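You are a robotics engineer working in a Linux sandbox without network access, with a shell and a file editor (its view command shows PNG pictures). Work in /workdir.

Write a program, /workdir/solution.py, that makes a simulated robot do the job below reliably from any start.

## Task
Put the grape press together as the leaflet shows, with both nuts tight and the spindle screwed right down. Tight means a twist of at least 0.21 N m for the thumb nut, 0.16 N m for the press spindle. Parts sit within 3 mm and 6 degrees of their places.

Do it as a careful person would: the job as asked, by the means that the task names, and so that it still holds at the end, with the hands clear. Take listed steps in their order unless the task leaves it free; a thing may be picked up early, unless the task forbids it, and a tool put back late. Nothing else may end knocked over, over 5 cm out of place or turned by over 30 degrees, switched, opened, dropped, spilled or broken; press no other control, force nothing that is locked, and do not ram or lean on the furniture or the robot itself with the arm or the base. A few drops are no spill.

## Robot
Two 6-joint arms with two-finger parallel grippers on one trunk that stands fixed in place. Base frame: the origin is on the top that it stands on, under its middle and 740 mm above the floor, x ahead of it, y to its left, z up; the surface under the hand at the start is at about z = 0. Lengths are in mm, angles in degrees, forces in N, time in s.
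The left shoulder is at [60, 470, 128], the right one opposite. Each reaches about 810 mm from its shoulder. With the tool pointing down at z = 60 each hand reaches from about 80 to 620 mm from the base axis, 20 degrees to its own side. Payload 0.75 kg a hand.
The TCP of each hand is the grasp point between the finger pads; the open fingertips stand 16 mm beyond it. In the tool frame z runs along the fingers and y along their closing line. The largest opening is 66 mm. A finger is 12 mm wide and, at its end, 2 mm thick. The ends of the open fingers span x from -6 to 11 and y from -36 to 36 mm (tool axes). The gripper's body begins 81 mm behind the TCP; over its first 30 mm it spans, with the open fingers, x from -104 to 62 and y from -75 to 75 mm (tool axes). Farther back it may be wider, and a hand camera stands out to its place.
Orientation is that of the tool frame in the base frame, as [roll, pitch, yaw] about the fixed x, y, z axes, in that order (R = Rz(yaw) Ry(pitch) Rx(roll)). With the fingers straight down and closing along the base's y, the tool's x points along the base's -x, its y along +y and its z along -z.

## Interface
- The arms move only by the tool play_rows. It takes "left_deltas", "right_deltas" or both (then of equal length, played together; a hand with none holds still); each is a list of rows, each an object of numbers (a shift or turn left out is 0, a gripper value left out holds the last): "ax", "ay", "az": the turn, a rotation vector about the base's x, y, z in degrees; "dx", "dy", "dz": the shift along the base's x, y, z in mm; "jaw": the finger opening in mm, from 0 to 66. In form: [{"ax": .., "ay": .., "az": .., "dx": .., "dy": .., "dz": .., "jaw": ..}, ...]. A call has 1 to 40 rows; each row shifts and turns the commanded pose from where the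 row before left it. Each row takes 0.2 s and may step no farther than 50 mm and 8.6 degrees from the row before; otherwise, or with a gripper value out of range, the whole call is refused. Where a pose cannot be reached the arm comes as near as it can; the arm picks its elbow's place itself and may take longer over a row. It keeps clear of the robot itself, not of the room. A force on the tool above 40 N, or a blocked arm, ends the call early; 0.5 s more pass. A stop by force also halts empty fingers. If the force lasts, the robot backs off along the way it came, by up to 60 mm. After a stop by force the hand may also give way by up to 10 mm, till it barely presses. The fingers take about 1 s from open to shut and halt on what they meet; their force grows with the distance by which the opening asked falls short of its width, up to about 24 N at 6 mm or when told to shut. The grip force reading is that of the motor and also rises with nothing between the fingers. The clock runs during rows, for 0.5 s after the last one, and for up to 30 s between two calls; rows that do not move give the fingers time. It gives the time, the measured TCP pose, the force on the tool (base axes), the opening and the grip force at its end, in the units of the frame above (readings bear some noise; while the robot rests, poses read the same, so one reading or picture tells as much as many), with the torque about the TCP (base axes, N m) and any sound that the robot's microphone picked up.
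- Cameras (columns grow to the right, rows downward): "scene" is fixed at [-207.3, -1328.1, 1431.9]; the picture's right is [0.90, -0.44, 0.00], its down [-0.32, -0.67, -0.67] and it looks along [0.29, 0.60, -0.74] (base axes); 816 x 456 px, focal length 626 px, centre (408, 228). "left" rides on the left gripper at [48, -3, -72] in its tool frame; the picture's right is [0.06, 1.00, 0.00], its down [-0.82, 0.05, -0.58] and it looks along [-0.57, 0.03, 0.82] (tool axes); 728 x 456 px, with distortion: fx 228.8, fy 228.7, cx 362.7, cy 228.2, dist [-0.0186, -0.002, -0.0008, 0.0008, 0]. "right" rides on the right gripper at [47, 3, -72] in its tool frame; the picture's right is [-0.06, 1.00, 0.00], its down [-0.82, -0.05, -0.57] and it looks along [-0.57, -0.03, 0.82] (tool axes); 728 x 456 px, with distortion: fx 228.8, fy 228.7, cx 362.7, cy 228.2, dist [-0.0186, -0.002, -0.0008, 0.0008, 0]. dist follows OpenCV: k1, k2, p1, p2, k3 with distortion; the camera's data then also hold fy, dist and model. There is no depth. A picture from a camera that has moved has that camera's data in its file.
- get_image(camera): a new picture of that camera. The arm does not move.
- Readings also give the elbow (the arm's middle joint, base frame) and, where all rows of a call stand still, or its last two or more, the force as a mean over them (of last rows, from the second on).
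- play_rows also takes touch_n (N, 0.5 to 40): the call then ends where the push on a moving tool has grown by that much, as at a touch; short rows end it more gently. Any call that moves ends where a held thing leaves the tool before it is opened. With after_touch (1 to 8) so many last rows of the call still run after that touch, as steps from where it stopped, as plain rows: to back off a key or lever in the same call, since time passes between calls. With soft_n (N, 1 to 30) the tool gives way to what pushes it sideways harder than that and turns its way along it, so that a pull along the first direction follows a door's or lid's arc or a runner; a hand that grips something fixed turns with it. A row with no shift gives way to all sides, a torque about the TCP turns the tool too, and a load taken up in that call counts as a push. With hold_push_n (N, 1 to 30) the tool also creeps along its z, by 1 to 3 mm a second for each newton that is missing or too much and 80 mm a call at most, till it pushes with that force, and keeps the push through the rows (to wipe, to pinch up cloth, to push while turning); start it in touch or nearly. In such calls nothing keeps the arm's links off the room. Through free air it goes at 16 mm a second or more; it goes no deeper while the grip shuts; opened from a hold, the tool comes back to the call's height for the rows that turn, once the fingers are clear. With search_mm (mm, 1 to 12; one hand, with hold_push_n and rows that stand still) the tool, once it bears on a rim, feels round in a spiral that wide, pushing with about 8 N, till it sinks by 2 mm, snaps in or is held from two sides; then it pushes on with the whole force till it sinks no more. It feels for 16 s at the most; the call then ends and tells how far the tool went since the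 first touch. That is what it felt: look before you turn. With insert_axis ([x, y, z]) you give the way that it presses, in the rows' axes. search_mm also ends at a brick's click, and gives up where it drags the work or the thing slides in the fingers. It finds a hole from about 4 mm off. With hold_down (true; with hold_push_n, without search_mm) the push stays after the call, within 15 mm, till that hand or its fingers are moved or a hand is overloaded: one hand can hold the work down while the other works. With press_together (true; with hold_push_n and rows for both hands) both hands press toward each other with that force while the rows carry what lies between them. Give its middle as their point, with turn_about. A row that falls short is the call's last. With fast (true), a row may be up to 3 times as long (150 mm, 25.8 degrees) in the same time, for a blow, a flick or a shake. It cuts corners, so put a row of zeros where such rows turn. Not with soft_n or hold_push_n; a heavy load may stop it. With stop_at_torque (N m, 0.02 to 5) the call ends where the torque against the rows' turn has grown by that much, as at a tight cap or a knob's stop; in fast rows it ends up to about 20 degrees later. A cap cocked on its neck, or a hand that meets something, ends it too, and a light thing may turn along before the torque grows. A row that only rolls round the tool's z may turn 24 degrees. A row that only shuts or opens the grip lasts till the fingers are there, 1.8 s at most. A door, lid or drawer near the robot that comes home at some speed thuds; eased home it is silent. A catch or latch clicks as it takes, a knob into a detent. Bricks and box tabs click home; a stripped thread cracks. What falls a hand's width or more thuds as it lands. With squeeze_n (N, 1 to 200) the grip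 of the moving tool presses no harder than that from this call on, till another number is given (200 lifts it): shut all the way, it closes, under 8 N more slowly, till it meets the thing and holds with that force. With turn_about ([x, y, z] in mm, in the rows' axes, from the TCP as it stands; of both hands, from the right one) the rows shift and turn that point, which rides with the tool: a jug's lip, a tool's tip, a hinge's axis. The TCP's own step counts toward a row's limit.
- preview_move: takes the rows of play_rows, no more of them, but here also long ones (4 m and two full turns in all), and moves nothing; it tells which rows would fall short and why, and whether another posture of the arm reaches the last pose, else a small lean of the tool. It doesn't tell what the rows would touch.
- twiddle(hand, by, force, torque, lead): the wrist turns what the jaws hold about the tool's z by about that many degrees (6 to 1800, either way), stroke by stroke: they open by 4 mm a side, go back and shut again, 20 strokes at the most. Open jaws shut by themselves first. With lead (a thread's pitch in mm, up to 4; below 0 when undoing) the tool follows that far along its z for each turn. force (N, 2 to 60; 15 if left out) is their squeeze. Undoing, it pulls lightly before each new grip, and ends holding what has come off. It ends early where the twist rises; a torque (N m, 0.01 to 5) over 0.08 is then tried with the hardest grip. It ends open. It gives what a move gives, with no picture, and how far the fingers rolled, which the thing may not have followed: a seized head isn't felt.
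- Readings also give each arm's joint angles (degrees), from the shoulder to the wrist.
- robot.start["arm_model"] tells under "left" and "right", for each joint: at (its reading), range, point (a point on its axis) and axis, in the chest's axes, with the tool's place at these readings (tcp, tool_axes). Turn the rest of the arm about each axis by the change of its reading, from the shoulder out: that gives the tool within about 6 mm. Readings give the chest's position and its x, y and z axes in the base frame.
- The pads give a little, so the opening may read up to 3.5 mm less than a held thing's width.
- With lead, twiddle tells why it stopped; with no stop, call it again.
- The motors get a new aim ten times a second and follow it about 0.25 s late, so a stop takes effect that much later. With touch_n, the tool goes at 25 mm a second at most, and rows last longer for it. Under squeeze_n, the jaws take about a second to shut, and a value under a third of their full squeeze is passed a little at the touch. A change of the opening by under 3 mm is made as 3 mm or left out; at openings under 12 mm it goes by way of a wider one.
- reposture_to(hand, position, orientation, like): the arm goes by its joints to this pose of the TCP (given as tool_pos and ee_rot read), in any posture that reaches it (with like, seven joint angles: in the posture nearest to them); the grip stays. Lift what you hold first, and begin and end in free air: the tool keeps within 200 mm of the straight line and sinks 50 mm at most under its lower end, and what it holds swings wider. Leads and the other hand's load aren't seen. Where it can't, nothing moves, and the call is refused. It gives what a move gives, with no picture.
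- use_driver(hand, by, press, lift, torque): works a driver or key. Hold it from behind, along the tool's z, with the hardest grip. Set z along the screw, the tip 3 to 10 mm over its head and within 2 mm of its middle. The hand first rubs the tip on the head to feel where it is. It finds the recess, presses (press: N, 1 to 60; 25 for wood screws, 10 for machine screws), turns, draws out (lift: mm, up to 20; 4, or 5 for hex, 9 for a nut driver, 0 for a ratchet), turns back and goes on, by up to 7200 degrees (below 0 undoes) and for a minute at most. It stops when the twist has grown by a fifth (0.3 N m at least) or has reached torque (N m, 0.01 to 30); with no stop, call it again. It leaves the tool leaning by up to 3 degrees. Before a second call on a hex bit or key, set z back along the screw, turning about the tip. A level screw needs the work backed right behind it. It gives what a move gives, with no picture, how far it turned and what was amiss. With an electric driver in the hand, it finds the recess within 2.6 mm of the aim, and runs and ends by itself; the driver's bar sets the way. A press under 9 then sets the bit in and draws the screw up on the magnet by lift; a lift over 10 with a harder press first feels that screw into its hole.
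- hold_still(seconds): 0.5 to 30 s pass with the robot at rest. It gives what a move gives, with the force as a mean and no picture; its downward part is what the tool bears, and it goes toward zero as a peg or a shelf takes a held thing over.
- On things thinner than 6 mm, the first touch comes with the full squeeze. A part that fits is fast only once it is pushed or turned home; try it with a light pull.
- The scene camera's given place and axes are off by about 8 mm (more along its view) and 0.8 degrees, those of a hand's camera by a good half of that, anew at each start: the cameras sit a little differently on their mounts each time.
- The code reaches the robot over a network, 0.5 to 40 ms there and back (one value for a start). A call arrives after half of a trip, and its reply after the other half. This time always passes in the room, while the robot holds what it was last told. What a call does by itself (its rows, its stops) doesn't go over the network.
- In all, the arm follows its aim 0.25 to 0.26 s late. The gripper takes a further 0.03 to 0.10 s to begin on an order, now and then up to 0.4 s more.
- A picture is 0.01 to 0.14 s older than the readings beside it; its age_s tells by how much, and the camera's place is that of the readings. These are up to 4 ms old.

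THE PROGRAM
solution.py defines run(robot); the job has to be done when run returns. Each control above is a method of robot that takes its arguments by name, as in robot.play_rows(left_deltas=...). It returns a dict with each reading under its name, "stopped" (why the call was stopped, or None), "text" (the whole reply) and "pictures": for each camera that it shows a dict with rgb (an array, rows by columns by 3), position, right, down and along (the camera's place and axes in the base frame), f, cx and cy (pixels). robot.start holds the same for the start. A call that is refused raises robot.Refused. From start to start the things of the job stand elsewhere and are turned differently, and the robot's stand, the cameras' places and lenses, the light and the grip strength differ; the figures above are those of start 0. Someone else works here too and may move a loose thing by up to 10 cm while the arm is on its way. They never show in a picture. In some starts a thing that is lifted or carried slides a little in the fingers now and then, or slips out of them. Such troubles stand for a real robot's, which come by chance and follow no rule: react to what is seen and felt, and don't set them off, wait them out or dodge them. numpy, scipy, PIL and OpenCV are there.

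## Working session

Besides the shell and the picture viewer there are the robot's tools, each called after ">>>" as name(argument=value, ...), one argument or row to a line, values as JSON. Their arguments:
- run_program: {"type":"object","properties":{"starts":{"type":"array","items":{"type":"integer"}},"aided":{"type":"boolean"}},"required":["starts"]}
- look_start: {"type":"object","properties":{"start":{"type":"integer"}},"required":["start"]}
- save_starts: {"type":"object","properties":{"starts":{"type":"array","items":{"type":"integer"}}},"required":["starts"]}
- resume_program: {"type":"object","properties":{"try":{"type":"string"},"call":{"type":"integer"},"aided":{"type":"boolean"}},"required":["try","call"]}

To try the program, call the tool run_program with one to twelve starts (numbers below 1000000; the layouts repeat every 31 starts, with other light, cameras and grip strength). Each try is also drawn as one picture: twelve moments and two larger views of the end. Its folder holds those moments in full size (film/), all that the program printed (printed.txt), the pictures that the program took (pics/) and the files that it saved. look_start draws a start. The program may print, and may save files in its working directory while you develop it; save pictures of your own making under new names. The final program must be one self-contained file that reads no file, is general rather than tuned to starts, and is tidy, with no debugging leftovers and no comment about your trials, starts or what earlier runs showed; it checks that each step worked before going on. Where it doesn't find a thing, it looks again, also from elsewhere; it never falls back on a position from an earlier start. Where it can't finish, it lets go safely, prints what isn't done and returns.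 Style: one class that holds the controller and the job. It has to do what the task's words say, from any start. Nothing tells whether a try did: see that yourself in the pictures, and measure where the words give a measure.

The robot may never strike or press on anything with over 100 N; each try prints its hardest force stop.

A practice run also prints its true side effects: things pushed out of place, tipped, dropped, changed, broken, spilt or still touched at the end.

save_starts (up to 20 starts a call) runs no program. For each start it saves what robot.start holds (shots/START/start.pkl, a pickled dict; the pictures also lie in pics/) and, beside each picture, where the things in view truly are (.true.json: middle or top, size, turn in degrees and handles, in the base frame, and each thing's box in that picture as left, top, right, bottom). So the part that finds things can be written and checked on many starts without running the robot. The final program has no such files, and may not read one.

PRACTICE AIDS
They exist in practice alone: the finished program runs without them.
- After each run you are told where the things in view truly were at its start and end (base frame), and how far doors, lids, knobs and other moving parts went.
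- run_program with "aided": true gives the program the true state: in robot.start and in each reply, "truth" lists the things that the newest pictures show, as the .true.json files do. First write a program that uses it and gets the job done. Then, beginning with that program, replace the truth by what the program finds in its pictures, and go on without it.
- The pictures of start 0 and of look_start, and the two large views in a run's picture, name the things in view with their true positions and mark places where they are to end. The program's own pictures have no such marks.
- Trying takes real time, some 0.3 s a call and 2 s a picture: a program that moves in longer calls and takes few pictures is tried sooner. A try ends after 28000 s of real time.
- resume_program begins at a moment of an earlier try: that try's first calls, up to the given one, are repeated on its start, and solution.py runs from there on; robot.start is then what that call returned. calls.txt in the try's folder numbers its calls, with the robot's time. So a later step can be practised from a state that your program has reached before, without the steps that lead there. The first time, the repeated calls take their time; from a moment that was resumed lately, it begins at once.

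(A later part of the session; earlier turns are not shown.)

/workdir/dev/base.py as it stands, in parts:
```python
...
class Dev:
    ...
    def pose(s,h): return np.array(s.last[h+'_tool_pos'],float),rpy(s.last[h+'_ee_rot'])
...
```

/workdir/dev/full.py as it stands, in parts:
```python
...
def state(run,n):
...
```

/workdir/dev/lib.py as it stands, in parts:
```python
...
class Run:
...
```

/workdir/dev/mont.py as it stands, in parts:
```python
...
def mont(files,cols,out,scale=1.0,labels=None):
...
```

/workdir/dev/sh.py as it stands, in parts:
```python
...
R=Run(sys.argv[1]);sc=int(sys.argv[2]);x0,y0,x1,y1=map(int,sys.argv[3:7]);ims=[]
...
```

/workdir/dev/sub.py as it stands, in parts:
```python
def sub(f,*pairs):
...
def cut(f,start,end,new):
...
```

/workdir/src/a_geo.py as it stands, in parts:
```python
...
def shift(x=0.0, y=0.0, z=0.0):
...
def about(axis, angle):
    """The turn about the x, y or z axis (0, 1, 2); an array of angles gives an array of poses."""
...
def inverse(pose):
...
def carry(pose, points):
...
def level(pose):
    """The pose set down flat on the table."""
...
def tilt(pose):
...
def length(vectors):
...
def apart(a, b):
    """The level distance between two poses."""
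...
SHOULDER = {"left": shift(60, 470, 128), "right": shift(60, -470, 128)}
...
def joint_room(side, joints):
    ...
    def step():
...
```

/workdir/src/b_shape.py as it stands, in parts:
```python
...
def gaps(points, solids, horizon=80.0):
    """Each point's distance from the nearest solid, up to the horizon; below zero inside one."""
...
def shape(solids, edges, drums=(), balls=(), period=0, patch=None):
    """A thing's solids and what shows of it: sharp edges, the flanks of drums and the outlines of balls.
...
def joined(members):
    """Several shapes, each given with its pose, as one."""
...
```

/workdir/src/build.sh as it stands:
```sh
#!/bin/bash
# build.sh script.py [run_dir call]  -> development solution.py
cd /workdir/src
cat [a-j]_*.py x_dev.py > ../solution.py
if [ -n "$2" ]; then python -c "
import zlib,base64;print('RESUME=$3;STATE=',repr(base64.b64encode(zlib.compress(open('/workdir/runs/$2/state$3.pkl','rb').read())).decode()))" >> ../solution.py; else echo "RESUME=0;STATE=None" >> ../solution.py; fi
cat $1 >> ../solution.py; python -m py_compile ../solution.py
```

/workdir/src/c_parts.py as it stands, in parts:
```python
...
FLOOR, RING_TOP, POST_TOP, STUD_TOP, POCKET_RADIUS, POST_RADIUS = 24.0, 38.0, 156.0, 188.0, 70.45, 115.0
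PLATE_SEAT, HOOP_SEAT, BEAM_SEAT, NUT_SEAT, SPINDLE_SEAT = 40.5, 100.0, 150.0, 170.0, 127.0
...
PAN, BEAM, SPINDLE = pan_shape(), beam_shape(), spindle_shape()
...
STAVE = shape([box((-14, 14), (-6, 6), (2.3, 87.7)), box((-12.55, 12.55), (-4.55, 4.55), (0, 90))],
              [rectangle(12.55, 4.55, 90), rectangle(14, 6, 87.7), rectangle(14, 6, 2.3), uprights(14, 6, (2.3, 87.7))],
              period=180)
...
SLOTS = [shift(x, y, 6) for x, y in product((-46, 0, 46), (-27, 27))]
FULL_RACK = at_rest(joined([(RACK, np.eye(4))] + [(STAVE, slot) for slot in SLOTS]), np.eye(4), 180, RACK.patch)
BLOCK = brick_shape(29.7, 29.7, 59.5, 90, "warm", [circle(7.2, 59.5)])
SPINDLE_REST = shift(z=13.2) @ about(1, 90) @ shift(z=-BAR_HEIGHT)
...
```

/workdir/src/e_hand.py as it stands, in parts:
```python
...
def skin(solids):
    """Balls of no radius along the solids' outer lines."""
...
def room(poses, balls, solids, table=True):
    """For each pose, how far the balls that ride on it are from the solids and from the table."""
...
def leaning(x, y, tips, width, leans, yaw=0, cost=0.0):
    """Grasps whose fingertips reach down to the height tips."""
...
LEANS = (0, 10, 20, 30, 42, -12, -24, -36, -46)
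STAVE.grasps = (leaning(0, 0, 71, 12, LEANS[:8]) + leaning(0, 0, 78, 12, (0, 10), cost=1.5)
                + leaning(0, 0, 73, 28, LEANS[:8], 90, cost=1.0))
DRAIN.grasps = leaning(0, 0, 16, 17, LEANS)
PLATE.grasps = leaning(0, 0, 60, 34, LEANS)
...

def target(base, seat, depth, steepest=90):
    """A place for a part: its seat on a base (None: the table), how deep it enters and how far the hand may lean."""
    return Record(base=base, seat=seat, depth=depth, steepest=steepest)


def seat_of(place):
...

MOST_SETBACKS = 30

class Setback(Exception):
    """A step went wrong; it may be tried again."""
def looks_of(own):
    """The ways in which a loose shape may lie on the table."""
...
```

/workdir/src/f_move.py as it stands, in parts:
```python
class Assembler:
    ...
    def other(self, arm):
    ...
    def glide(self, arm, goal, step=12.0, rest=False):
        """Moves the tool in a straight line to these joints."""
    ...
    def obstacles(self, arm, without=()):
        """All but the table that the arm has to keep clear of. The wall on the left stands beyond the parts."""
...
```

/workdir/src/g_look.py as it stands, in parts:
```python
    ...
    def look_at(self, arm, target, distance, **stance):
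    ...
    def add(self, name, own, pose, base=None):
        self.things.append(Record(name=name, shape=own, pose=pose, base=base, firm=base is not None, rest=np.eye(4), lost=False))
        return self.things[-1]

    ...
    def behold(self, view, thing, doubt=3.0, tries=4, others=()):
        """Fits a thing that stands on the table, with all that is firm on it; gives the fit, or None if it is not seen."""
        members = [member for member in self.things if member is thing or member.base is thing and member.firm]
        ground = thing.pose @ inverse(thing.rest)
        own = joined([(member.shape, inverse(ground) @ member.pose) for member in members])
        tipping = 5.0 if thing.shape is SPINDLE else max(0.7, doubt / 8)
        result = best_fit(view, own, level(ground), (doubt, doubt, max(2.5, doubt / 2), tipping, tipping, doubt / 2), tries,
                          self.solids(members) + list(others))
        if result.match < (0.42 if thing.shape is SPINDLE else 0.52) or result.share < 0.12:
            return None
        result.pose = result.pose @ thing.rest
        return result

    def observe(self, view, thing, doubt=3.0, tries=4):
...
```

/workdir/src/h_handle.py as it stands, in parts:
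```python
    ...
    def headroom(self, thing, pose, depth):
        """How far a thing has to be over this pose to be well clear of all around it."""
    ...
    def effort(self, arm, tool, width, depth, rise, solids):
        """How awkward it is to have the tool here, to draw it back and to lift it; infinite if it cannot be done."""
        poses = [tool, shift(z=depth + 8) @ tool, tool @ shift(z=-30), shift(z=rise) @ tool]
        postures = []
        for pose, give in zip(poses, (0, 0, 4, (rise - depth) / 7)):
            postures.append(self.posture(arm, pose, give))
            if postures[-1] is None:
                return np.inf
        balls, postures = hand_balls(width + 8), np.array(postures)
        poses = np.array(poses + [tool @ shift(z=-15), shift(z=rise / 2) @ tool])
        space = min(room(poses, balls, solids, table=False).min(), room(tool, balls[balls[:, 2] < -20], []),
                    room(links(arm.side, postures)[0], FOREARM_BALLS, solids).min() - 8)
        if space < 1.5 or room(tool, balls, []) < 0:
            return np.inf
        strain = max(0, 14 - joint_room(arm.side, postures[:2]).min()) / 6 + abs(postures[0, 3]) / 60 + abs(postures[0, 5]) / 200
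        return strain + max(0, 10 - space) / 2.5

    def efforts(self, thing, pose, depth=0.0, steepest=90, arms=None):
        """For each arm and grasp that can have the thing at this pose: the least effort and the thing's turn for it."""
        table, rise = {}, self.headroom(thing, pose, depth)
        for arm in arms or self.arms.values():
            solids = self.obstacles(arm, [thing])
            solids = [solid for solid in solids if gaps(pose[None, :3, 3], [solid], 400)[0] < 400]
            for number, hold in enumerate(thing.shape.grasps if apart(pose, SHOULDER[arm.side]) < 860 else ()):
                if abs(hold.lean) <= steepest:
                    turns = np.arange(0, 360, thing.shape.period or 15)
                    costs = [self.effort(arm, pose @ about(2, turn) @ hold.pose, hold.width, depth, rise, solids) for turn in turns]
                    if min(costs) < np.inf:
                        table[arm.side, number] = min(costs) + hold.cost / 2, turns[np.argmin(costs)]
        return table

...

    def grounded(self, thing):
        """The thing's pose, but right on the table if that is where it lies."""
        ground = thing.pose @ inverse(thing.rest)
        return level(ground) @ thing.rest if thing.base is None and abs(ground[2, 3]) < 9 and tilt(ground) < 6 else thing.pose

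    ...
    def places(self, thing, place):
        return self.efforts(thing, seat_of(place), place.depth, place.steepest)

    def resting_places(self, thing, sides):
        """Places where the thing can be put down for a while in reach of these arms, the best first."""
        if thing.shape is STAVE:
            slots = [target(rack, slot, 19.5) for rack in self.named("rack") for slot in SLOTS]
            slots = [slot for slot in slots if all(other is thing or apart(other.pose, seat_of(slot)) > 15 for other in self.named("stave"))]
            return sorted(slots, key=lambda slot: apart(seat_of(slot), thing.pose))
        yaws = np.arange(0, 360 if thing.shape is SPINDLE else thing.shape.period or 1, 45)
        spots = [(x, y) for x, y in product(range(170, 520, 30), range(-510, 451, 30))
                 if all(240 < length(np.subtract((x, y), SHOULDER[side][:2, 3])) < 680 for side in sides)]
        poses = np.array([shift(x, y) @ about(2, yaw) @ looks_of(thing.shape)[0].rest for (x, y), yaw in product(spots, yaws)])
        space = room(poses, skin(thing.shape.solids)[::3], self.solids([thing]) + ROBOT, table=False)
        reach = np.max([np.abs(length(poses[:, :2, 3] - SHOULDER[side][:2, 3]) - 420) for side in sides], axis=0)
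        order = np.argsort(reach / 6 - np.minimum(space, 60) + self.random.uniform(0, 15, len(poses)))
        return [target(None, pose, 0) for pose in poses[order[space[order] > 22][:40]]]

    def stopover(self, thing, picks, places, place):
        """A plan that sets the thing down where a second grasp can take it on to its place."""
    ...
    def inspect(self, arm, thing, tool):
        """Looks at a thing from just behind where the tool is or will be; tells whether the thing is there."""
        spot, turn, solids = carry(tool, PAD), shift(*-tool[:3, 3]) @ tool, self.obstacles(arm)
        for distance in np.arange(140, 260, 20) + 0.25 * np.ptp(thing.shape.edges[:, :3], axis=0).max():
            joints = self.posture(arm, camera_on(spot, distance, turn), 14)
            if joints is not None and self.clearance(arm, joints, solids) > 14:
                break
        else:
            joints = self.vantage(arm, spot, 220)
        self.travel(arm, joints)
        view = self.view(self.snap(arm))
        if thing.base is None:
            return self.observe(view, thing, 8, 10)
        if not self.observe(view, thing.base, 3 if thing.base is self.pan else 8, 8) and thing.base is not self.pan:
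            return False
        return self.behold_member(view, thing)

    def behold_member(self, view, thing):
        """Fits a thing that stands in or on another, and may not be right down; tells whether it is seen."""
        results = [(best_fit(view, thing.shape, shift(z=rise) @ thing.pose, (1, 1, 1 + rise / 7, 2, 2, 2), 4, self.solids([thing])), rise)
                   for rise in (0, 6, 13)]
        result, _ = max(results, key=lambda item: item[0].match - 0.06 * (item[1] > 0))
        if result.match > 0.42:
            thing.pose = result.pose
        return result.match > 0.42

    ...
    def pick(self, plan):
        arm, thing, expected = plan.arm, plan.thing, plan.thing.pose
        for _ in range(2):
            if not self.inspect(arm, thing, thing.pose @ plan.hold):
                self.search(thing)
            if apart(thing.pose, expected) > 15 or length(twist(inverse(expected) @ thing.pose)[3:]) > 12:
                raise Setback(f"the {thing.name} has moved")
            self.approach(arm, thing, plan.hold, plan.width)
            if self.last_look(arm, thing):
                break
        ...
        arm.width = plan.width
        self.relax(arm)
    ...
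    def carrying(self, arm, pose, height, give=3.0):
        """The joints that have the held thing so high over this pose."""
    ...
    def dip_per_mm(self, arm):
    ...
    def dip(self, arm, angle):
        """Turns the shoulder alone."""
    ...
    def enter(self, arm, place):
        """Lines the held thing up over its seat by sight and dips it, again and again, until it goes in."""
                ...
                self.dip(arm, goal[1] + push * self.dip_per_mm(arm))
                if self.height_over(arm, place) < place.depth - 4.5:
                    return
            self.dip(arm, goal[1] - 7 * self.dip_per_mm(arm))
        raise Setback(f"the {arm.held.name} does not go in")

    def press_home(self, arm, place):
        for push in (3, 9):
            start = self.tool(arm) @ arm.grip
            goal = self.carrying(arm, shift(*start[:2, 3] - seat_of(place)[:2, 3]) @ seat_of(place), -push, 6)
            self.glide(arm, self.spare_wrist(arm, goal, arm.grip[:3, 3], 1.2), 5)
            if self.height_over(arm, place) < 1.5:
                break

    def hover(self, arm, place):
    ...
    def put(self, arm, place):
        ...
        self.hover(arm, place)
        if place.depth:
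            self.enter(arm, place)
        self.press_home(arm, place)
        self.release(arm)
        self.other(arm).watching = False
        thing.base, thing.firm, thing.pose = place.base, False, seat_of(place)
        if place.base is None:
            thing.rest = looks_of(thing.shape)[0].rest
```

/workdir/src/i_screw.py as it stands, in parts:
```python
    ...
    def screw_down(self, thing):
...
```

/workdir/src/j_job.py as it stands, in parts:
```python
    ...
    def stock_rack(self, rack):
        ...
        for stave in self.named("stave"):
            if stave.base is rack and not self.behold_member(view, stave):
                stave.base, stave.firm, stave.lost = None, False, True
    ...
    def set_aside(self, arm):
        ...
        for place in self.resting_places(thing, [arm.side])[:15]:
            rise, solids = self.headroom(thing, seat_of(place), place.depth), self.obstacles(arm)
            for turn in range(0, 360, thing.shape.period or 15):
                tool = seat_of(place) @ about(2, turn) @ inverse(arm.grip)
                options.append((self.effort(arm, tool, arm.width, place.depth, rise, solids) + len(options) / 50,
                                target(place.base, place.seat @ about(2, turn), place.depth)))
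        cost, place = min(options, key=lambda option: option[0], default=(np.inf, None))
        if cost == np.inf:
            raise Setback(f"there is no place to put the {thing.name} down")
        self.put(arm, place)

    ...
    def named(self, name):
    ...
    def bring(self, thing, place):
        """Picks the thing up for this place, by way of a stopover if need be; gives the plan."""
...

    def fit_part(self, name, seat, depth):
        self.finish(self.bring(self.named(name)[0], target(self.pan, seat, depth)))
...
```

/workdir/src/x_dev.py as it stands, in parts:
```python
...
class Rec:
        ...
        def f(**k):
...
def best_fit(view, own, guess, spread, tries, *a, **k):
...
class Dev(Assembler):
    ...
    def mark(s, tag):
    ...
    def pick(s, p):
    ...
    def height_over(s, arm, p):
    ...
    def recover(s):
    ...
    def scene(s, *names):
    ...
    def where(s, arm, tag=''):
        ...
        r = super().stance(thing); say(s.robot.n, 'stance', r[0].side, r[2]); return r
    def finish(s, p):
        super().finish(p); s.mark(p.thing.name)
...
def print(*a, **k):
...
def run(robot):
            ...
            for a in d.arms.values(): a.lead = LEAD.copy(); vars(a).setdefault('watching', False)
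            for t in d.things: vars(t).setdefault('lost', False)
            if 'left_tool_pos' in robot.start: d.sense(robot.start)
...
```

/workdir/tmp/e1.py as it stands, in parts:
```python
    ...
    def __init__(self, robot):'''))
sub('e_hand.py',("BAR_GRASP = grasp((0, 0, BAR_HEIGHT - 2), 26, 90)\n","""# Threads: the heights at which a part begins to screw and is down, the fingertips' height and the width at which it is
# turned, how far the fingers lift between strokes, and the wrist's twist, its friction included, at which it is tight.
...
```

View /workdir/runs/037_start0/film.png

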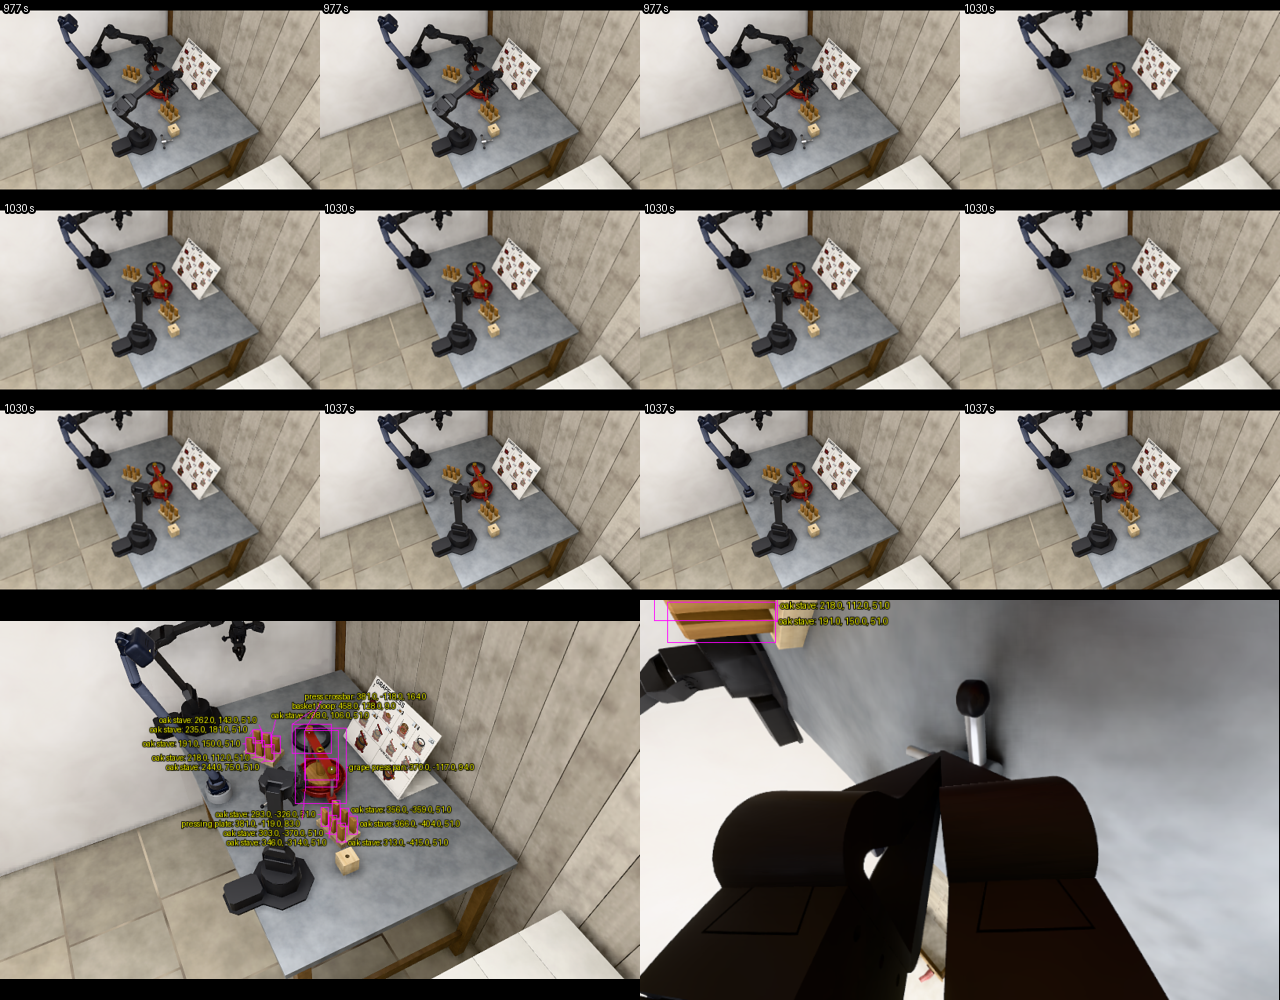

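```bash
cd /workdir/runs; cut -c1-250 015_start0/log.txt | head -12; grep -E "^10[3-7] " 015_start0/trace.txt | cut -c1-220; echo; grep -E "^12[5-9] " 022_start1/trace.txt | cut -c1-220; echo; head -30 022_start0/log.txt | cut -c1-200; for r in 016_start0 021_start0 023_start0 023_start1 023_start31; do echo $r; grep -n "Setback\|FAILED\|RECOVER" $r/log.txt | cut -c1-150; done
```

```text
pan -95.00522282341817
[(np.float64(1.4921154108060406), 90, 0), (np.float64(1.8521579164335744), 90, 10), (np.float64(1.8579187088259583), 90, -10), (np.float64(0.8972886182008853), -90, 0), (np.float64(1.301828717518664), -90, 10), (np.float64(1.2418140972879743), -90, -
[ 315.5 -107.8   45. ]
    fit 88 group 0.80/0.34 d [-0.7 -0.5  1.7 -0.2  0.3  0.1] at [ 384.5 -116.6    1.7]
== pinched call 96 t=207 cpu=1
106 play_rows stopped in row 1 (right hand): the held thing left the tool; the commanded pose is now the | stopped in row 1 (right hand): the held thing left the tool; the commanded pose is now the measured one
107 hold_still  | 
120 hold_still  | 
== end call 121 t=226 cpu=1
103 play_ r 1 d [0. 0. 4. 0. 0. 0.] p [ 311.8 -117.    52.1] q [ 54.6  23.4  91.8  -0.3  68.1 -31.5] F [0.4, 0.1, -16.5] T [0.35, -0.33, 0.29] g 24.0 24.2 
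104 play_ r 1 d [0. 0. 4. 0. 0. 0.] p [ 311.7 -117.4   54.5] q [ 54.6  23.4  91.4  -0.4  68.9 -31.5] F [-0.6, -1.3, -16.1] T [0.31, -0.23, 0.3] g 24.0 23.9 
105 play_ r 1 d [0. 0. 4. 0. 0. 0.] p [ 312.8 -117.    61.6] q [ 54.5  22.9  90.7  -0.4  69.9 -31. ] F [-1.0, -0.4, -4.7] T [0.19, -0.26, 0.05] g 12.5 0.0 
106 play_ r 1 d [0. 0. 4. 0. 0. 0.] p [ 312.3 -116.7   65.4] q [ 54.6  22.5  90.5  -0.2  70.3 -30.7] F [-2.3, -3.4, -1.4] T [0.21, -0.2, 0.06] g 0.0 19.2 STOP
107 hold_ r 0 d [0 0 0 0 0 0] p [ 312.4 -116.6   65.5] q [ 54.6  22.5  90.5  -0.2  70.3 -30.7] F [-2.7, -3.9, -1.4] T [0.17, -0.18, 0.01] g 0.0 19.5 

125 play_ r 1 d [ 3.3  2.2  6.5  0.1 -1.2  0.1] p [ 427.5 -419.3   32.1] q [  7.4  13.9 111.4   1.1  55.9  -1.8] F [3.2, 0.2, 0.4] T [0.04, 0.2, 0.02] g 35.0 0.0 
126 play_ r 1 d [0 0 0 0 0 0] p [ 427.7 -419.3   32.1] q [  7.4  13.9 111.4   1.   55.8  -1.7] F [2.4, -0.6, 0.8] T [0.04, 0.26, 0.02] g 16.8 33.9 
127 play_ r 5 d [ 2.1  0.4 27.7  0.2 -1.   0.1] p [ 426.5 -419.6   50.6] q [  7.4  12.1 109.9   0.9  59.7  -1.6] F [-1.2, -0.2, -7.3] T [0.06, -0.21, -0.03] g 16.8 32.8 
128 play_ r 32 d [-64.2 293.6  29.  -10.1  -4.   42.1] p [ 414.  -419.8  128.2] q [  7.4   0.1 109.5   1.2  66.2  -1.8] F [2.6, 1.2, 2.2] T [-0.1, 0.1, 0.0] g 0.0 26.4 STOP

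1 reposture_to  | 
3 reposture_to  | 
== stock call 82 t=195 cpu=79
82 pick drain board right at [ 481.5 -386.8   -0.7] w 17 tilt 2 cost 0.1 to [ 387.3 -118.3   24. ]
    fit 85 group 0.81/0.89 d [-0.1  0.5 -0.9  1.2 -0.  -0.6] at [ 481.4 -386.3   -0.9]
Traceback (most recent call last):
  File "solution.py", line 1547, in run
    script(d)
    ~~~~~~^^^
  File "solution.py", line 1556, in script
    d.fit_part('drain board', shift(z=FLOOR), 14); d.mark('drain')
    ~~~~~~~~~~^^^^^^^^^^^^^^^^^^^^^^^^^^^^^^^^^^^
  File "solution.py", line 1442, in fit_part
    self.finish(self.bring(thing, target(self.pan, seat, depth)))
                ~~~~~~~~~~^^^^^^^^^^^^^^^^^^^^^^^^^^^^^^^^^^^^^^
  File "solution.py", line 1435, in bring
    self.pick(plan)
    ~~~~~~~~~^^^^^^
  File "solution.py", line 1527, in pick
    super().pick(p); say(s.robot.n, '  gap', p.arm.gap)
    ~~~~~~~~~~~~^^^
  File "solution.py", line 1238, in pick
    raise Setback(f"the grip on the {thing.name} failed")
<run_path>.Setback: the grip on the drain board failed

== end call 93 t=212 cpu=80
016_start0
021_start0
023_start0
43:!! Setback: the pressing plate does not sit in its place.
44:135 RECOVER
67:!! Setback: the pressing plate does not sit in its place.
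68:161 RECOVER
91:!! Setback: the pressing plate does not sit in its place.
92:186 RECOVER
115:!! Setback: the pressing plate does not sit in its place.
116:210 RECOVER
139:!! Setback: the pressing plate does not sit in its place.
140:236 RECOVER
163:!! Setback: the pressing plate does not sit in its place.
184:    raise Setback(f"the {plan.thing.name} does not sit in its place")
185:<run_path>.Setback: the pressing plate does not sit in its place
187:!! FAILED 266 Setback('the pressing plate does not sit in its place')
023_start1
250:!! Setback: the stave does not sit in its place.
251:233 RECOVER
1736:!! Setback: the stave does not go in.
1737:877 RECOVER
1838:!! Setback: the stave does not sit in its place.
1839:941 RECOVER
1859:!! FAILED 942 ValueError('expected a matrix (2-D array), got a 1 array')
023_start31
43:!! Setback: the pressing plate does not sit in its place.
44:130 RECOVER
67:!! Setback: the pressing plate does not sit in its place.
68:154 RECOVER
75:!! Setback: the fingers did not get round the pressing plate.
76:166 RECOVER
99:!! Setback: the pressing plate does not sit in its place.
100:192 RECOVER
123:!! Setback: the pressing plate does not sit in its place.
124:217 RECOVER
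147:!! Setback: the pressing plate does not sit in its place.
168:    raise Setback(f"the {plan.thing.name} does not sit in its place")
169:<run_path>.Setback: the pressing plate does not sit in its place
171:!! FAILED 243 Setback('the pressing plate does not sit in its place')
```

```bash
cd /workdir/dev; cat sh.py; python - <<'E'
from lib import *
for r in ['017_start0','018_start0','019_start0','020_start0','021_start0','023_start0','023_start31','023_start1']:
    try: R=Run(r)
    except Exception as e: print(r,e); continue
    print(r,[(f[0],round(f[5],2)) for f in R.fits if f[2]=='HOOP'][:30])
E
```

```text
"""sh.py run scale x0 y0 x1 y1 n... : pictures with fits"""
from lib import *
R=Run(sys.argv[1]);sc=int(sys.argv[2]);x0,y0,x1,y1=map(int,sys.argv[3:7]);ims=[]
for n in sys.argv[7:]:
    if n[0]=='s': ims.append(cv2.resize(cv2.imread(f'{R.dir}/scene{n[1:]}.png')[90:90+(y1-y0)//2,300:300+(x1-x0)//2],None,fx=2*sc,fy=2*sc,interpolation=cv2.INTER_CUBIC))
    elif n[0]=='r': ims.append(cv2.resize(cv2.imread(f'{R.dir}/v{n[1:]}.png')[y0:y1,x0:x1],None,fx=sc,fy=sc,interpolation=cv2.INTER_CUBIC))
    else: ims.append(R.show(int(n),sc)[y0*sc:y1*sc,x0*sc:x1*sc])
c=min(len(ims),max(1,1900//((x1-x0)*sc)))
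mont(ims,c,'/workdir/tmp/a.png',1,sys.argv[7:])
017_start0 []
018_start0 [(1040, np.float64(0.38)), (1040, np.float64(0.74)), (1042, np.float64(0.77)), (1050, np.float64(0.75)), (1057, np.float64(0.82)), (1064, np.float64(0.79)), (1071, np.float64(0.85)), (1073, np.float64(0.78)), (1077, np.float64(0.81)), (1084, np.float64(0.82)), (1090, np.float64(0.82)), (1099, np.float64(0.85)), (1106, np.float64(0.82)), (1115, np.float64(0.82)), (1125, np.float64(0.84)), (1136, np.float64(0.81)), (1150, np.float64(0.81)), (1161, np.float64(0.85))]
019_start0 []
020_start0 []
021_start0 [(1038, np.float64(0.84)), (1040, np.float64(0.79)), (1055, np.float64(0.94)), (1057, np.float64(0.86)), (1073, np.float64(0.84)), (1075, np.float64(0.68)), (1090, np.float64(0.89)), (1092, np.float64(0.92)), (1111, np.float64(0.33)), (1111, np.float64(0.4)), (1113, np.float64(0.65)), (1130, np.float64(0.97)), (1132, np.float64(0.97))]
023_start0 [(8, np.float64(0.38)), (8, np.float64(0.86)), (12, np.float64(0.88)), (12, np.float64(0.36)), (12, np.float64(0.24)), (68, np.float64(0.84)), (68, np.float64(0.84)), (68, np.float64(0.31)), (68, np.float64(0.29))]
023_start31 [(8, np.float64(0.36)), (8, np.float64(0.76)), (12, np.float64(0.81)), (12, np.float64(0.36)), (12, np.float64(0.21)), (70, np.float64(0.8)), (70, np.float64(0.79)), (70, np.float64(0.32)), (70, np.float64(0.27))]
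023_start1 [(12, np.float64(0.81)), (12, np.float64(0.4)), (14, np.float64(0.78)), (64, np.float64(0.7)), (64, np.float64(0.71)), (64, np.float64(0.37)), (64, np.float64(0.33))]
```

```bash
cd /workdir/dev; python - <<'E'
from lib import *
import cv2
ims=[]
for r,n in (('021_start0',1038),('021_start0',1055),('021_start0',1090),('018_start0',1071)):
    im=cv2.imread(glob.glob(f'/workdir/runs/{r}')[0]+f'/v{n}.png').astype(np.float32)/255
    im=(im**0.55*255).astype(np.uint8)
    ims.append(cv2.resize(im[0:330,120:600],None,fx=2,fy=2,interpolation=cv2.INTER_CUBIC))
mont(ims,2,'/workdir/tmp/a.png',1,['a','b','c','d'])
E
```

```text
(no output)
```

View /workdir/tmp/a.png

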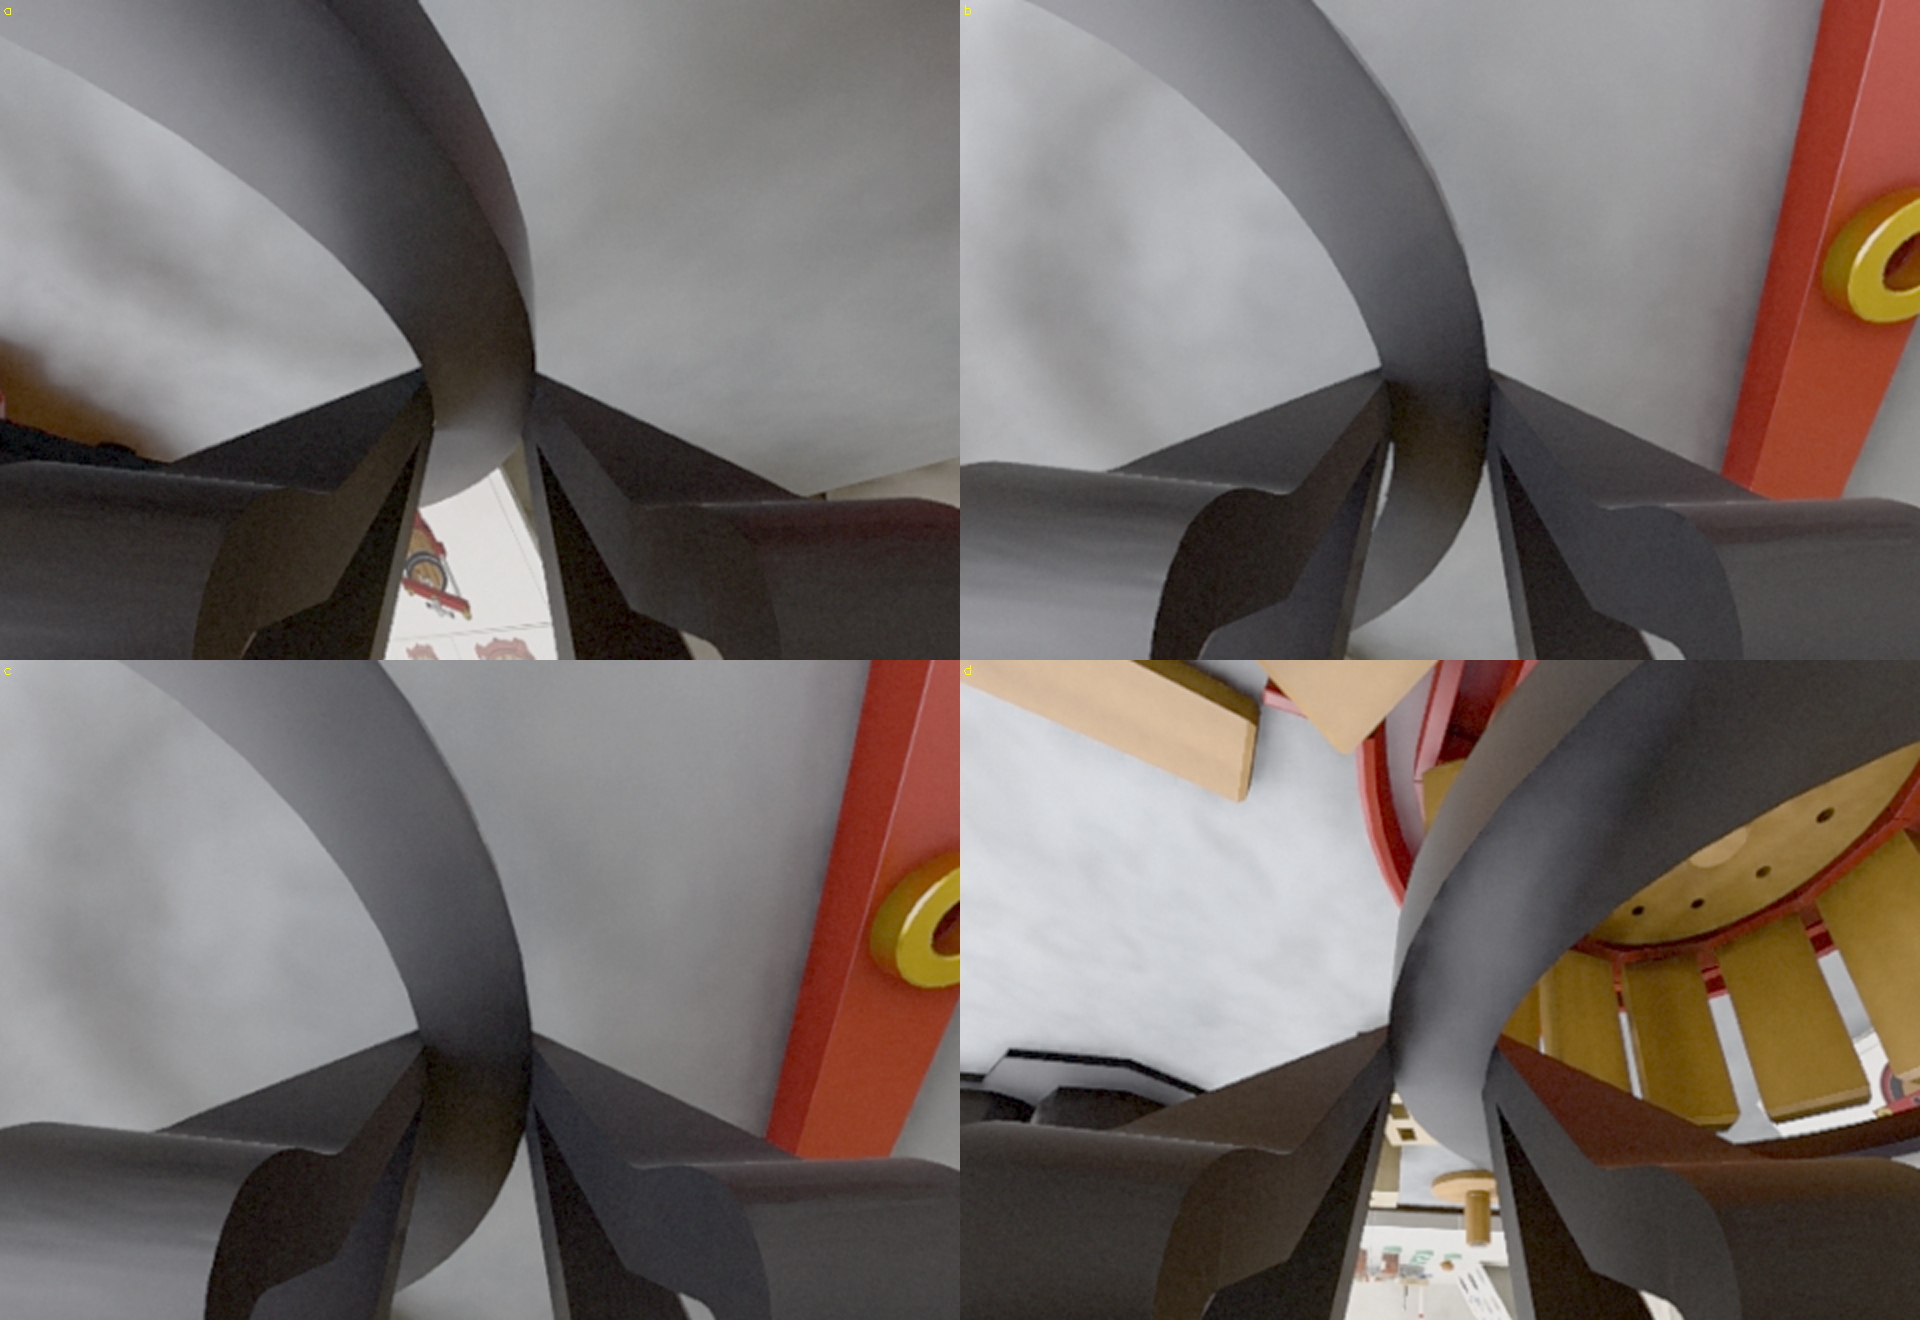

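```bash
cd /workdir/runs; for r in 016_start0 023_start1 023_start0 025_start0 026_start0 030_start0 034_start0; do echo $r; grep -E "^[0-9]+ +height|^== " $r/log.txt | awk '/height/{h=h" "$3} /^==/{print $2, h; h=""}' | cut -c1-200 | tail -16; done
```

```text
016_start0
stock 
pan 
drain  11.0 5.4 -0.2
stave  14.8 4.4 0.7
stave  8.9 -0.4
stave  14.9 14.9 5.4 -1.3
stave  14.1 14.0 14.9 14.6 14.3 14.3 13.9 13.8 14.0 14.0 15.9 14.0 14.7 14.6 8.9 0.2
stave  15.5 15.4 14.2 13.8 14.7 14.2 15.3 15.1 8.2 -0.5
stave  15.8 15.4 10.6 4.2 -1.0
stave  8.5 0.8
stave  12.5 12.3 6.1 -0.8
stave  14.1 7.3 -0.1
stave  24.0 22.4 7.2 6.6 6.0
stave  6.0 6.0 5.7
stave  24.9 24.5 24.9 24.4 4.3 4.1 4.1
end 
023_start1
stave  4.6 -0.6
stave  19.7 19.5 7.1 7.0 6.4
trouble  5.9 5.5 5.7
recovered 
stave  7.6 4.2 4.1
stave  16.3 16.3 8.6 0.1
stave  19.7 19.6 19.8 19.7 19.3 19.3 18.8 18.7 17.9 17.7 17.3 17.3 6.1 1.6 1.2
stave  19.7 19.7 14.4 14.3 18.6 18.5 6.5 -0.3
stave  20.7 20.6 18.3 18.3 18.9 18.8 8.5 2.3 2.6
stave  8.8 1.2
stave  18.4 18.3 18.4 18.7 19.3 19.4 18.8 19.0 20.3 20.2 17.7 17.7 18.2 18.2 17.2 17.1 8.7 4.6 4.5
trouble  17.8 17.0 13.5 12.8 15.9 15.6 15.5 15.6 13.1 12.9 12.9 12.9 16.6 16.5 13.3 13.3 14.3 14.2 14.3 14.2 13.6 13.6 15.3 15.3 13.9 14.0 13.8 13.8
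recovered  16.1 7.1 -2.1
trouble  10.5 9.4 8.7 8.7
recovered 
end 
023_start0
stock 
drain  8.7 -0.1
trouble  -0.7 -5.2
recovered 
trouble  2.1 -3.0
recovered 
trouble  0.2 -4.0
recovered 
trouble  -1.4 -4.9
recovered 
trouble  -1.6 -4.4
recovered 
end  -1.7 -5.3
025_start0
beam  -3.1 24.6 -4.1
end 
026_start0
hover  -2.2
end 
030_start0
nut1 
nut2  4.7 -3.3
end 
034_start0
spindle  -1.1
spindle  21.7 21.4 17.9 0.4
end 
```

```bash
cd /workdir/dev; python - <<'E'
from sub import *
sub('e_hand.py',('''                + leaning(0, 0, 73, 28, LEANS[:8], 90, cost=1.0))
''','''                + leaning(0, 0, 73, 28, LEANS[:8], 90, cost=1.0) + leaning(0, 0, 68, 12, (48, 60, -48, -60), cost=1.0)
                + leaning(0, -4, 68, 28, (48, 60), 90, cost=1.0) + leaning(0, 4, 68, 28, (-48, -60), 90, cost=1.0))
'''),
('''def target(base, seat, depth, steepest=90):
    """A place for a part: its seat on a base (None: the table), how deep it enters and how far the hand may lean."""
    return Record(base=base, seat=seat, depth=depth, steepest=steepest)
''','''def symmetries(own):
    """The turns that leave a shape as it was."""
    turns = [about(2, turn) for turn in range(0, 360, own.period or 15)]
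    return turns + [turn @ shift(z=90) @ about(0, 180) for turn in turns if own is STAVE]


def target(base, seat, depth):
    """A place for a part: its seat on a base (None: the table) and how deep it enters there."""
    return Record(base=base, seat=seat, depth=depth)
'''),
('MOST_SETBACKS = 30','MOST_SETBACKS = 10   # in a row'))
cut('h_handle.py','    def efforts(','    def grounded(','''    def efforts(self, thing, pose, depth=0.0, arms=None):
        """For each arm and grasp that can have the thing at this pose: the least effort and the thing's turn for it."""
        table, rise, turns = {}, self.headroom(thing, pose, depth), symmetries(thing.shape)
        for arm in arms or self.arms.values():
            solids = self.obstacles(arm, [thing])
            solids = [solid for solid in solids if gaps(pose[None, :3, 3], [solid], 400)[0] < 400]
            for number, hold in enumerate(thing.shape.grasps if apart(pose, SHOULDER[arm.side]) < 860 else ()):
                costs = [self.effort(arm, pose @ turn @ hold.pose, hold.width, depth, rise, solids) for turn in turns]
                if min(costs) < np.inf:
                    table[arm.side, number] = min(costs) + hold.cost / 2, turns[np.argmin(costs)]
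        return table

    def pair(self, thing, picks, places, place):
        """The easiest way to take the thing to a place with one grasp, or None. Grasps that were tried on it count less."""
        costs = {key: picks[key][0] + places[key][0] + 2 * thing.tried.count(key) for key in picks if key in places}
        if not costs:
            return None
        key = min(costs, key=costs.get)
        hold, (_, first), (placing, final) = thing.shape.grasps[key[1]], picks[key], places[key]
        return Record(arm=self.arms[key[0]], key=key, thing=thing, turn=first @ inverse(final), hold=final @ hold.pose,
                      width=hold.width, place=place, cost=costs[key], placing=placing)

''')
sub('h_handle.py',
('place.depth, place.steepest)','place.depth)'),
('''        strain = max(0, 14 - joint_room(arm.side, postures[:2]).min()) / 6 + abs(postures[0, 3]) / 60 + abs(postures[0, 5]) / 200
        return strain + max(0, 10 - space) / 2.5
''','''        strain = max(0, 14 - joint_room(arm.side, postures[:2]).min()) / 6 + abs(postures[0, 3]) / 60 + abs(postures[0, 5]) / 200
        return strain + max(0, 58 - postures[0, 2]) / 25 + max(0, 10 - space) / 2.5
'''),
('''    def resting_places(self, thing, sides):''','''    def vacant(self, thing, places):
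        """Those of the places that nothing else of the thing's kind is in the way of."""
        others = self.solids([other for other in self.things if other is thing or other.shape is not thing.shape])
        return [place for place in places if room(seat_of(place), skin(thing.shape.solids), others, table=False) > 1]

    def resting_places(self, thing, sides):'''),
('''            slots = [target(rack, slot, 19.5) for rack in self.named("rack") for slot in SLOTS]
            slots = [slot for slot in slots if all(other is thing or apart(other.pose, seat_of(slot)) > 15 for other in self.named("stave"))]
''','''            slots = self.vacant(thing, [target(rack, slot, 19.5) for rack in self.named("rack") for slot in SLOTS])
'''),
('''        arm, thing, expected = plan.arm, plan.thing, plan.thing.pose
        for _ in range(2):''','''        arm, thing = plan.arm, plan.thing
        thing.tried.append(plan.key)
        thing.rest, thing.pose = thing.rest @ plan.turn, (expected := thing.pose @ plan.turn)
        for _ in range(2):'''),
('''                if self.height_over(arm, place) < place.depth - 4.5:
                    return
            self.dip(arm, goal[1] - 7 * self.dip_per_mm(arm))
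''','''                if self.height_over(arm, place) < place.depth - 4.5:
                    if self.press_home(arm, place):
                        return
                    self.glide(arm, self.carrying(arm, seat_of(place), place.depth + 9, 5), 9)
                    break
            else:
                self.dip(arm, goal[1] - 7 * self.dip_per_mm(arm))
'''),
('''    def press_home(self, arm, place):
''','''    def press_home(self, arm, place):
        """Takes the held thing down to its seat; tells whether it got there, as far as the joints can tell."""
'''),
('''            if self.height_over(arm, place) < 1.5:
                break
''','''            if (height := self.height_over(arm, place)) < 1.5 or height > 25:
                break
        return height < max(7, place.depth / 3)
'''),
('''        if place.depth:
            self.enter(arm, place)
        self.press_home(arm, place)
''','''        if place.depth:
            self.enter(arm, place)
        else:
            self.press_home(arm, place)
'''),
('''        if place.base is None:
            thing.rest = looks_of(thing.shape)[0].rest
''','''        thing.rest = looks_of(thing.shape)[0].rest if place.base is None else np.eye(4)
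'''))
sub('g_look.py',('''Record(name=name, shape=own, pose=pose, base=base, firm=base is not None, rest=np.eye(4), lost=False))''',
'''Record(name=name, shape=own, pose=pose, base=base, firm=base is not None, rest=np.eye(4),
                                  lost=False, tried=[]))'''),
('''        ground = thing.pose @ inverse(thing.rest)
        own = joined([(member.shape, inverse(ground) @ member.pose) for member in members])
        tipping = 5.0 if thing.shape is SPINDLE else max(0.7, doubt / 8)
        result = best_fit(view, own, level(ground), (doubt''','''        own = joined([(member.shape, thing.rest @ inverse(thing.pose) @ member.pose) for member in members])
        ground = self.grounded(thing) @ inverse(thing.rest)
        tipping = 5.0 if thing.shape is SPINDLE or ground[2, 3] > 1 else max(0.7, doubt / 8)
        result = best_fit(view, own, ground, (doubt'''))
sub('j_job.py',('''            for turn in range(0, 360, thing.shape.period or 15):
                tool = seat_of(place) @ about(2, turn) @ inverse(arm.grip)
                options.append((self.effort(arm, tool, arm.width, place.depth, rise, solids) + len(options) / 50,
                                target(place.base, place.seat @ about(2, turn), place.depth)))
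        cost, place = min(options, key=lambda option: option[0], default=(np.inf, None))
        if cost == np.inf:
            raise Setback(f"there is no place to put the {thing.name} down")
''','''            for turn in symmetries(thing.shape):
                effort = self.effort(arm, seat_of(place) @ inverse(arm.grip @ turn), arm.width, place.depth, rise, solids)
                options.append((effort + len(options) / 50, place, turn))
        cost, place, turn = min(options, key=lambda option: option[0], default=(np.inf, None, None))
        if cost == np.inf:
            raise Setback(f"there is no place to put the {thing.name} down")
        arm.grip, arm.first_grip = arm.grip @ turn, arm.first_grip @ turn
'''))
cut('j_job.py','    def fit_part(',None,'''    def sits(self, thing, place):
        off = inverse(seat_of(place)) @ thing.pose
        return length(off[:3, 3]) < 3.5 and tilt(off) < 4

    def finish(self, plan):
        """Puts the held part in its place and makes sure that it sits there, in doubt by looks from other sides."""
        arm, thing, place = plan.arm, plan.thing, plan.place
        self.put(arm, place)
        seen = self.inspect(arm, thing, self.tool(arm))
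        for looker, swing in ((arm, 50), (self.other(arm), 0), (arm, -50)):
            if seen and self.sits(thing, place):
                break
            with suppress(Setback):
                view = self.view(self.look_at(looker, carry(seat_of(place), (0, 0, 60)), 230, swing=swing, lean=25))
                seen |= bool(self.observe(view, self.pan, 8, 10)) and self.behold_member(view, thing, seat_of(place))
        if not (seen and self.sits(thing, place)):
            thing.lost = not seen
            raise Setback(f"the {thing.name} does not sit in its place")
        thing.pose, thing.firm = seat_of(place), True

    def fit_part(self, name, seat, depth):
        self.finish(self.bring(self.named(name)[0], target(self.pan, seat, depth)))

    def next_stave(self):
        """The plan for the stave that had best go in next: a stray one, else that for the hardest pocket."""
        pockets = [target(self.pan, seat, RING_TOP - FLOOR) for seat in POCKETS]
        loose = [stave for stave in self.named("stave") if not self.fitted(stave)]
        racked = [stave for stave in loose if stave.base is not None and stave.base is not self.pan]
        for stave in (stave for stave in loose if stave.base is None or stave.base is self.pan):
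            picks, tables = self.picks(stave), [(self.places(stave, pocket), pocket) for pocket in self.vacant(stave, pockets)]
            plans = [self.pair(stave, picks, *table) for table in tables] + [self.stopover(stave, picks, *table) for table in tables[:1]]
            if any(plans):
                return min(filter(None, plans), key=lambda plan: plan.cost)
        if not racked:
            return None
        picks, tables = map(self.picks, racked), [(self.places(racked[0], pocket), pocket) for pocket in self.vacant(racked[0], pockets)]
        plans = [[self.pair(stave, own, *table) for table in tables] for stave, own in zip(racked, picks)]
        matches = zip(*linear_sum_assignment([[plan.cost if plan else 40 for plan in row] for row in plans]))
        if chosen := [plans[row][column] for row, column in matches if plans[row][column]]:
            return max(chosen, key=lambda plan: 2 * plan.placing + apart(seat_of(plan.place), SHOULDER[plan.arm.side]) / 60
                       - 1.5 * plan.arm.parked + 6 * (abs(plan.place.seat[1, 3]) < 1))
        return next(filter(None, (self.stopover(stave, self.picks(stave), *table) for stave in racked for table in tables[:2])), None)

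    def fit_stave(self, _):
        if (plan := self.next_stave()) is None:
            raise Setback("no grasp takes a stave to a pocket")
        self.pick(plan)
        if plan.place.base is self.pan:
            self.finish(plan)
        else:
            self.put(plan.arm, plan.place)

    def fit_screw(self, name, holes, top):
        """Screws down the part that is on its thread; if none is, sets one on."""
        thing = max((thing for thing in self.named(name) if not self.fitted(thing)), key=lambda thing: thing.base is self.pan)
        if thing.base is self.pan:
            return self.screw_down(thing)
        start = thing.shape.thread.start
        plan = self.bring(thing, self.vacant(thing, [target(self.pan, shift(x, 0, start), top - start) for x in holes])[0])
        self.put(plan.arm, plan.place)

    def fitted(self, thing):
        return thing.base is self.pan and thing.firm

    def work(self, steps):
        """Does the steps in their order, each till its parts are fitted."""
        setbacks, shaken = 0, False
        for name, step, *details in steps:
            while missing := sum(not self.fitted(thing) for thing in self.named(name)):
                try:
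                    if shaken:
                        self.recover()
                    shaken = False
                    step(name, *details)
                    setbacks *= missing == sum(not self.fitted(thing) for thing in self.named(name))
                except Setback as setback:
                    print(f"Setback: {setback}.")
                    setbacks, shaken = setbacks + 1, True
                    if setbacks > MOST_SETBACKS:
                        raise

    def steps(self):
        """The leaflet's steps: the parts' name, how they are fitted and where."""
        return (("drain board", self.fit_part, shift(z=FLOOR), RING_TOP - FLOOR),
                ("stave", self.fit_stave),
                ("hoop", self.fit_part, shift(z=HOOP_SEAT) @ about(2, 15), 14),
                ("pressing plate", self.fit_part, shift(z=PLATE_SEAT), HOOP_SEAT + 18 - PLATE_SEAT),
                ("beam", self.fit_part, shift(z=BEAM_SEAT), STUD_TOP - BEAM_SEAT),
                ("thumb nut", self.fit_screw, (-POST_RADIUS, POST_RADIUS), STUD_TOP),
                ("spindle", self.fit_screw, (0,), BEAM_SEAT + 28))
''')
sub('h_handle.py',('''    def behold_member(self, view, thing):
        """Fits a thing that stands in or on another, and may not be right down; tells whether it is seen."""
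        results = [(best_fit(view, thing.shape, shift(z=rise) @ thing.pose, (1, 1, 1 + rise / 7, 2, 2, 2), 4, self.solids([thing])), rise)
''','''    def behold_member(self, view, thing, seat):
        """Fits a thing that stands in or on another, and may not be right down; tells whether it is seen."""
        results = [(best_fit(view, thing.shape, shift(z=rise) @ seat, (1, 1, 1 + rise / 7, 2, 2, 2), 4, self.solids([thing])), rise)
'''),('return self.behold_member(view, thing)','return self.behold_member(view, thing, thing.pose)'))
sub('j_job.py',('not self.behold_member(view, stave):','not self.behold_member(view, stave, stave.pose):'))
sub('c_parts.py',('''FULL_RACK =''','''POCKETS = [about(2, 30 * k) @ shift(POCKET_RADIUS, 0, FLOOR) @ about(2, 90) for k in range(12)]
FULL_RACK ='''))
sub('x_dev.py',("for t in d.things: vars(t).setdefault('lost', False)","for t in d.things: vars(t).setdefault('lost', False); vars(t).setdefault('tried', [])"),
("    def finish(s, p):","    def screw_down(s, t):\n        s.mark('on ' + t.name); super().screw_down(t); s.mark(t.name); s.scene('pan')\n    def finish(s, p):"))
E
cd ../src; cat > s2.py <<'E'
MOST_SETBACKS = 3
def script(d):
    sp = d.named('spindle')[0]; sp.pose = sp.pose @ shift(z=2); sp.rest = SPINDLE_REST
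    try: d.work(d.steps()[6:])
    except Setback: pass
    d.work(d.steps()[5:6])
E
./build.sh s2.py 030_start0 658; cd ../dev; cat > t3.py <<'E'
from full import *
def load(run,n):
    d=state(run,n)
    for a in d.arms.values(): vars(a).setdefault('watching',False)
    for t in d.things: vars(t).setdefault('lost',False); vars(t).setdefault('tried',[])
    return d
if __name__=='__main__':
    d=load('030_start0',658)
    print([(t.name,t.firm,t.base is d.pan) for t in d.things if t.name!='stave'])
    sp = d.named('spindle')[0]; sp.pose = sp.pose @ shift(z=2); sp.rest = SPINDLE_REST
    t=time.time()
    pk=d.picks(sp); place=target(d.pan, shift(z=139.5), 38.5); pl=d.places(sp,place)
    p=d.pair(sp,pk,pl,place) or d.stopover(sp,pk,pl,place); print(p and (p.arm.side,p.cost,seat_of(p.place)[:3,3]), time.time()-t)
    d=load('023_start0',82) if os.path.exists('/workdir/runs/023_start0/state82.pkl') else load('022_start0',82)
    t=time.time();p=d.next_stave();print(p.arm.side,p.cost,p.key,time.time()-t)
E
python t3.py
```

```text
[('pan', False, False), ('leaflet', False, False), ('rack', False, False), ('rack', False, False), ('hoop', False, False), ('beam', True, True), ('thumb nut', True, True), ('thumb nut', False, True), ('pressing plate', True, True), ('block', False, False), ('spindle', False, False), ('drain board', True, True)]
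('right', np.float64(7.823393099485401), array([170. , -50. ,  13.2])) 3.4752449989318848
left 6.118647835815448 ('left', 3) 1.9886646270751953
```

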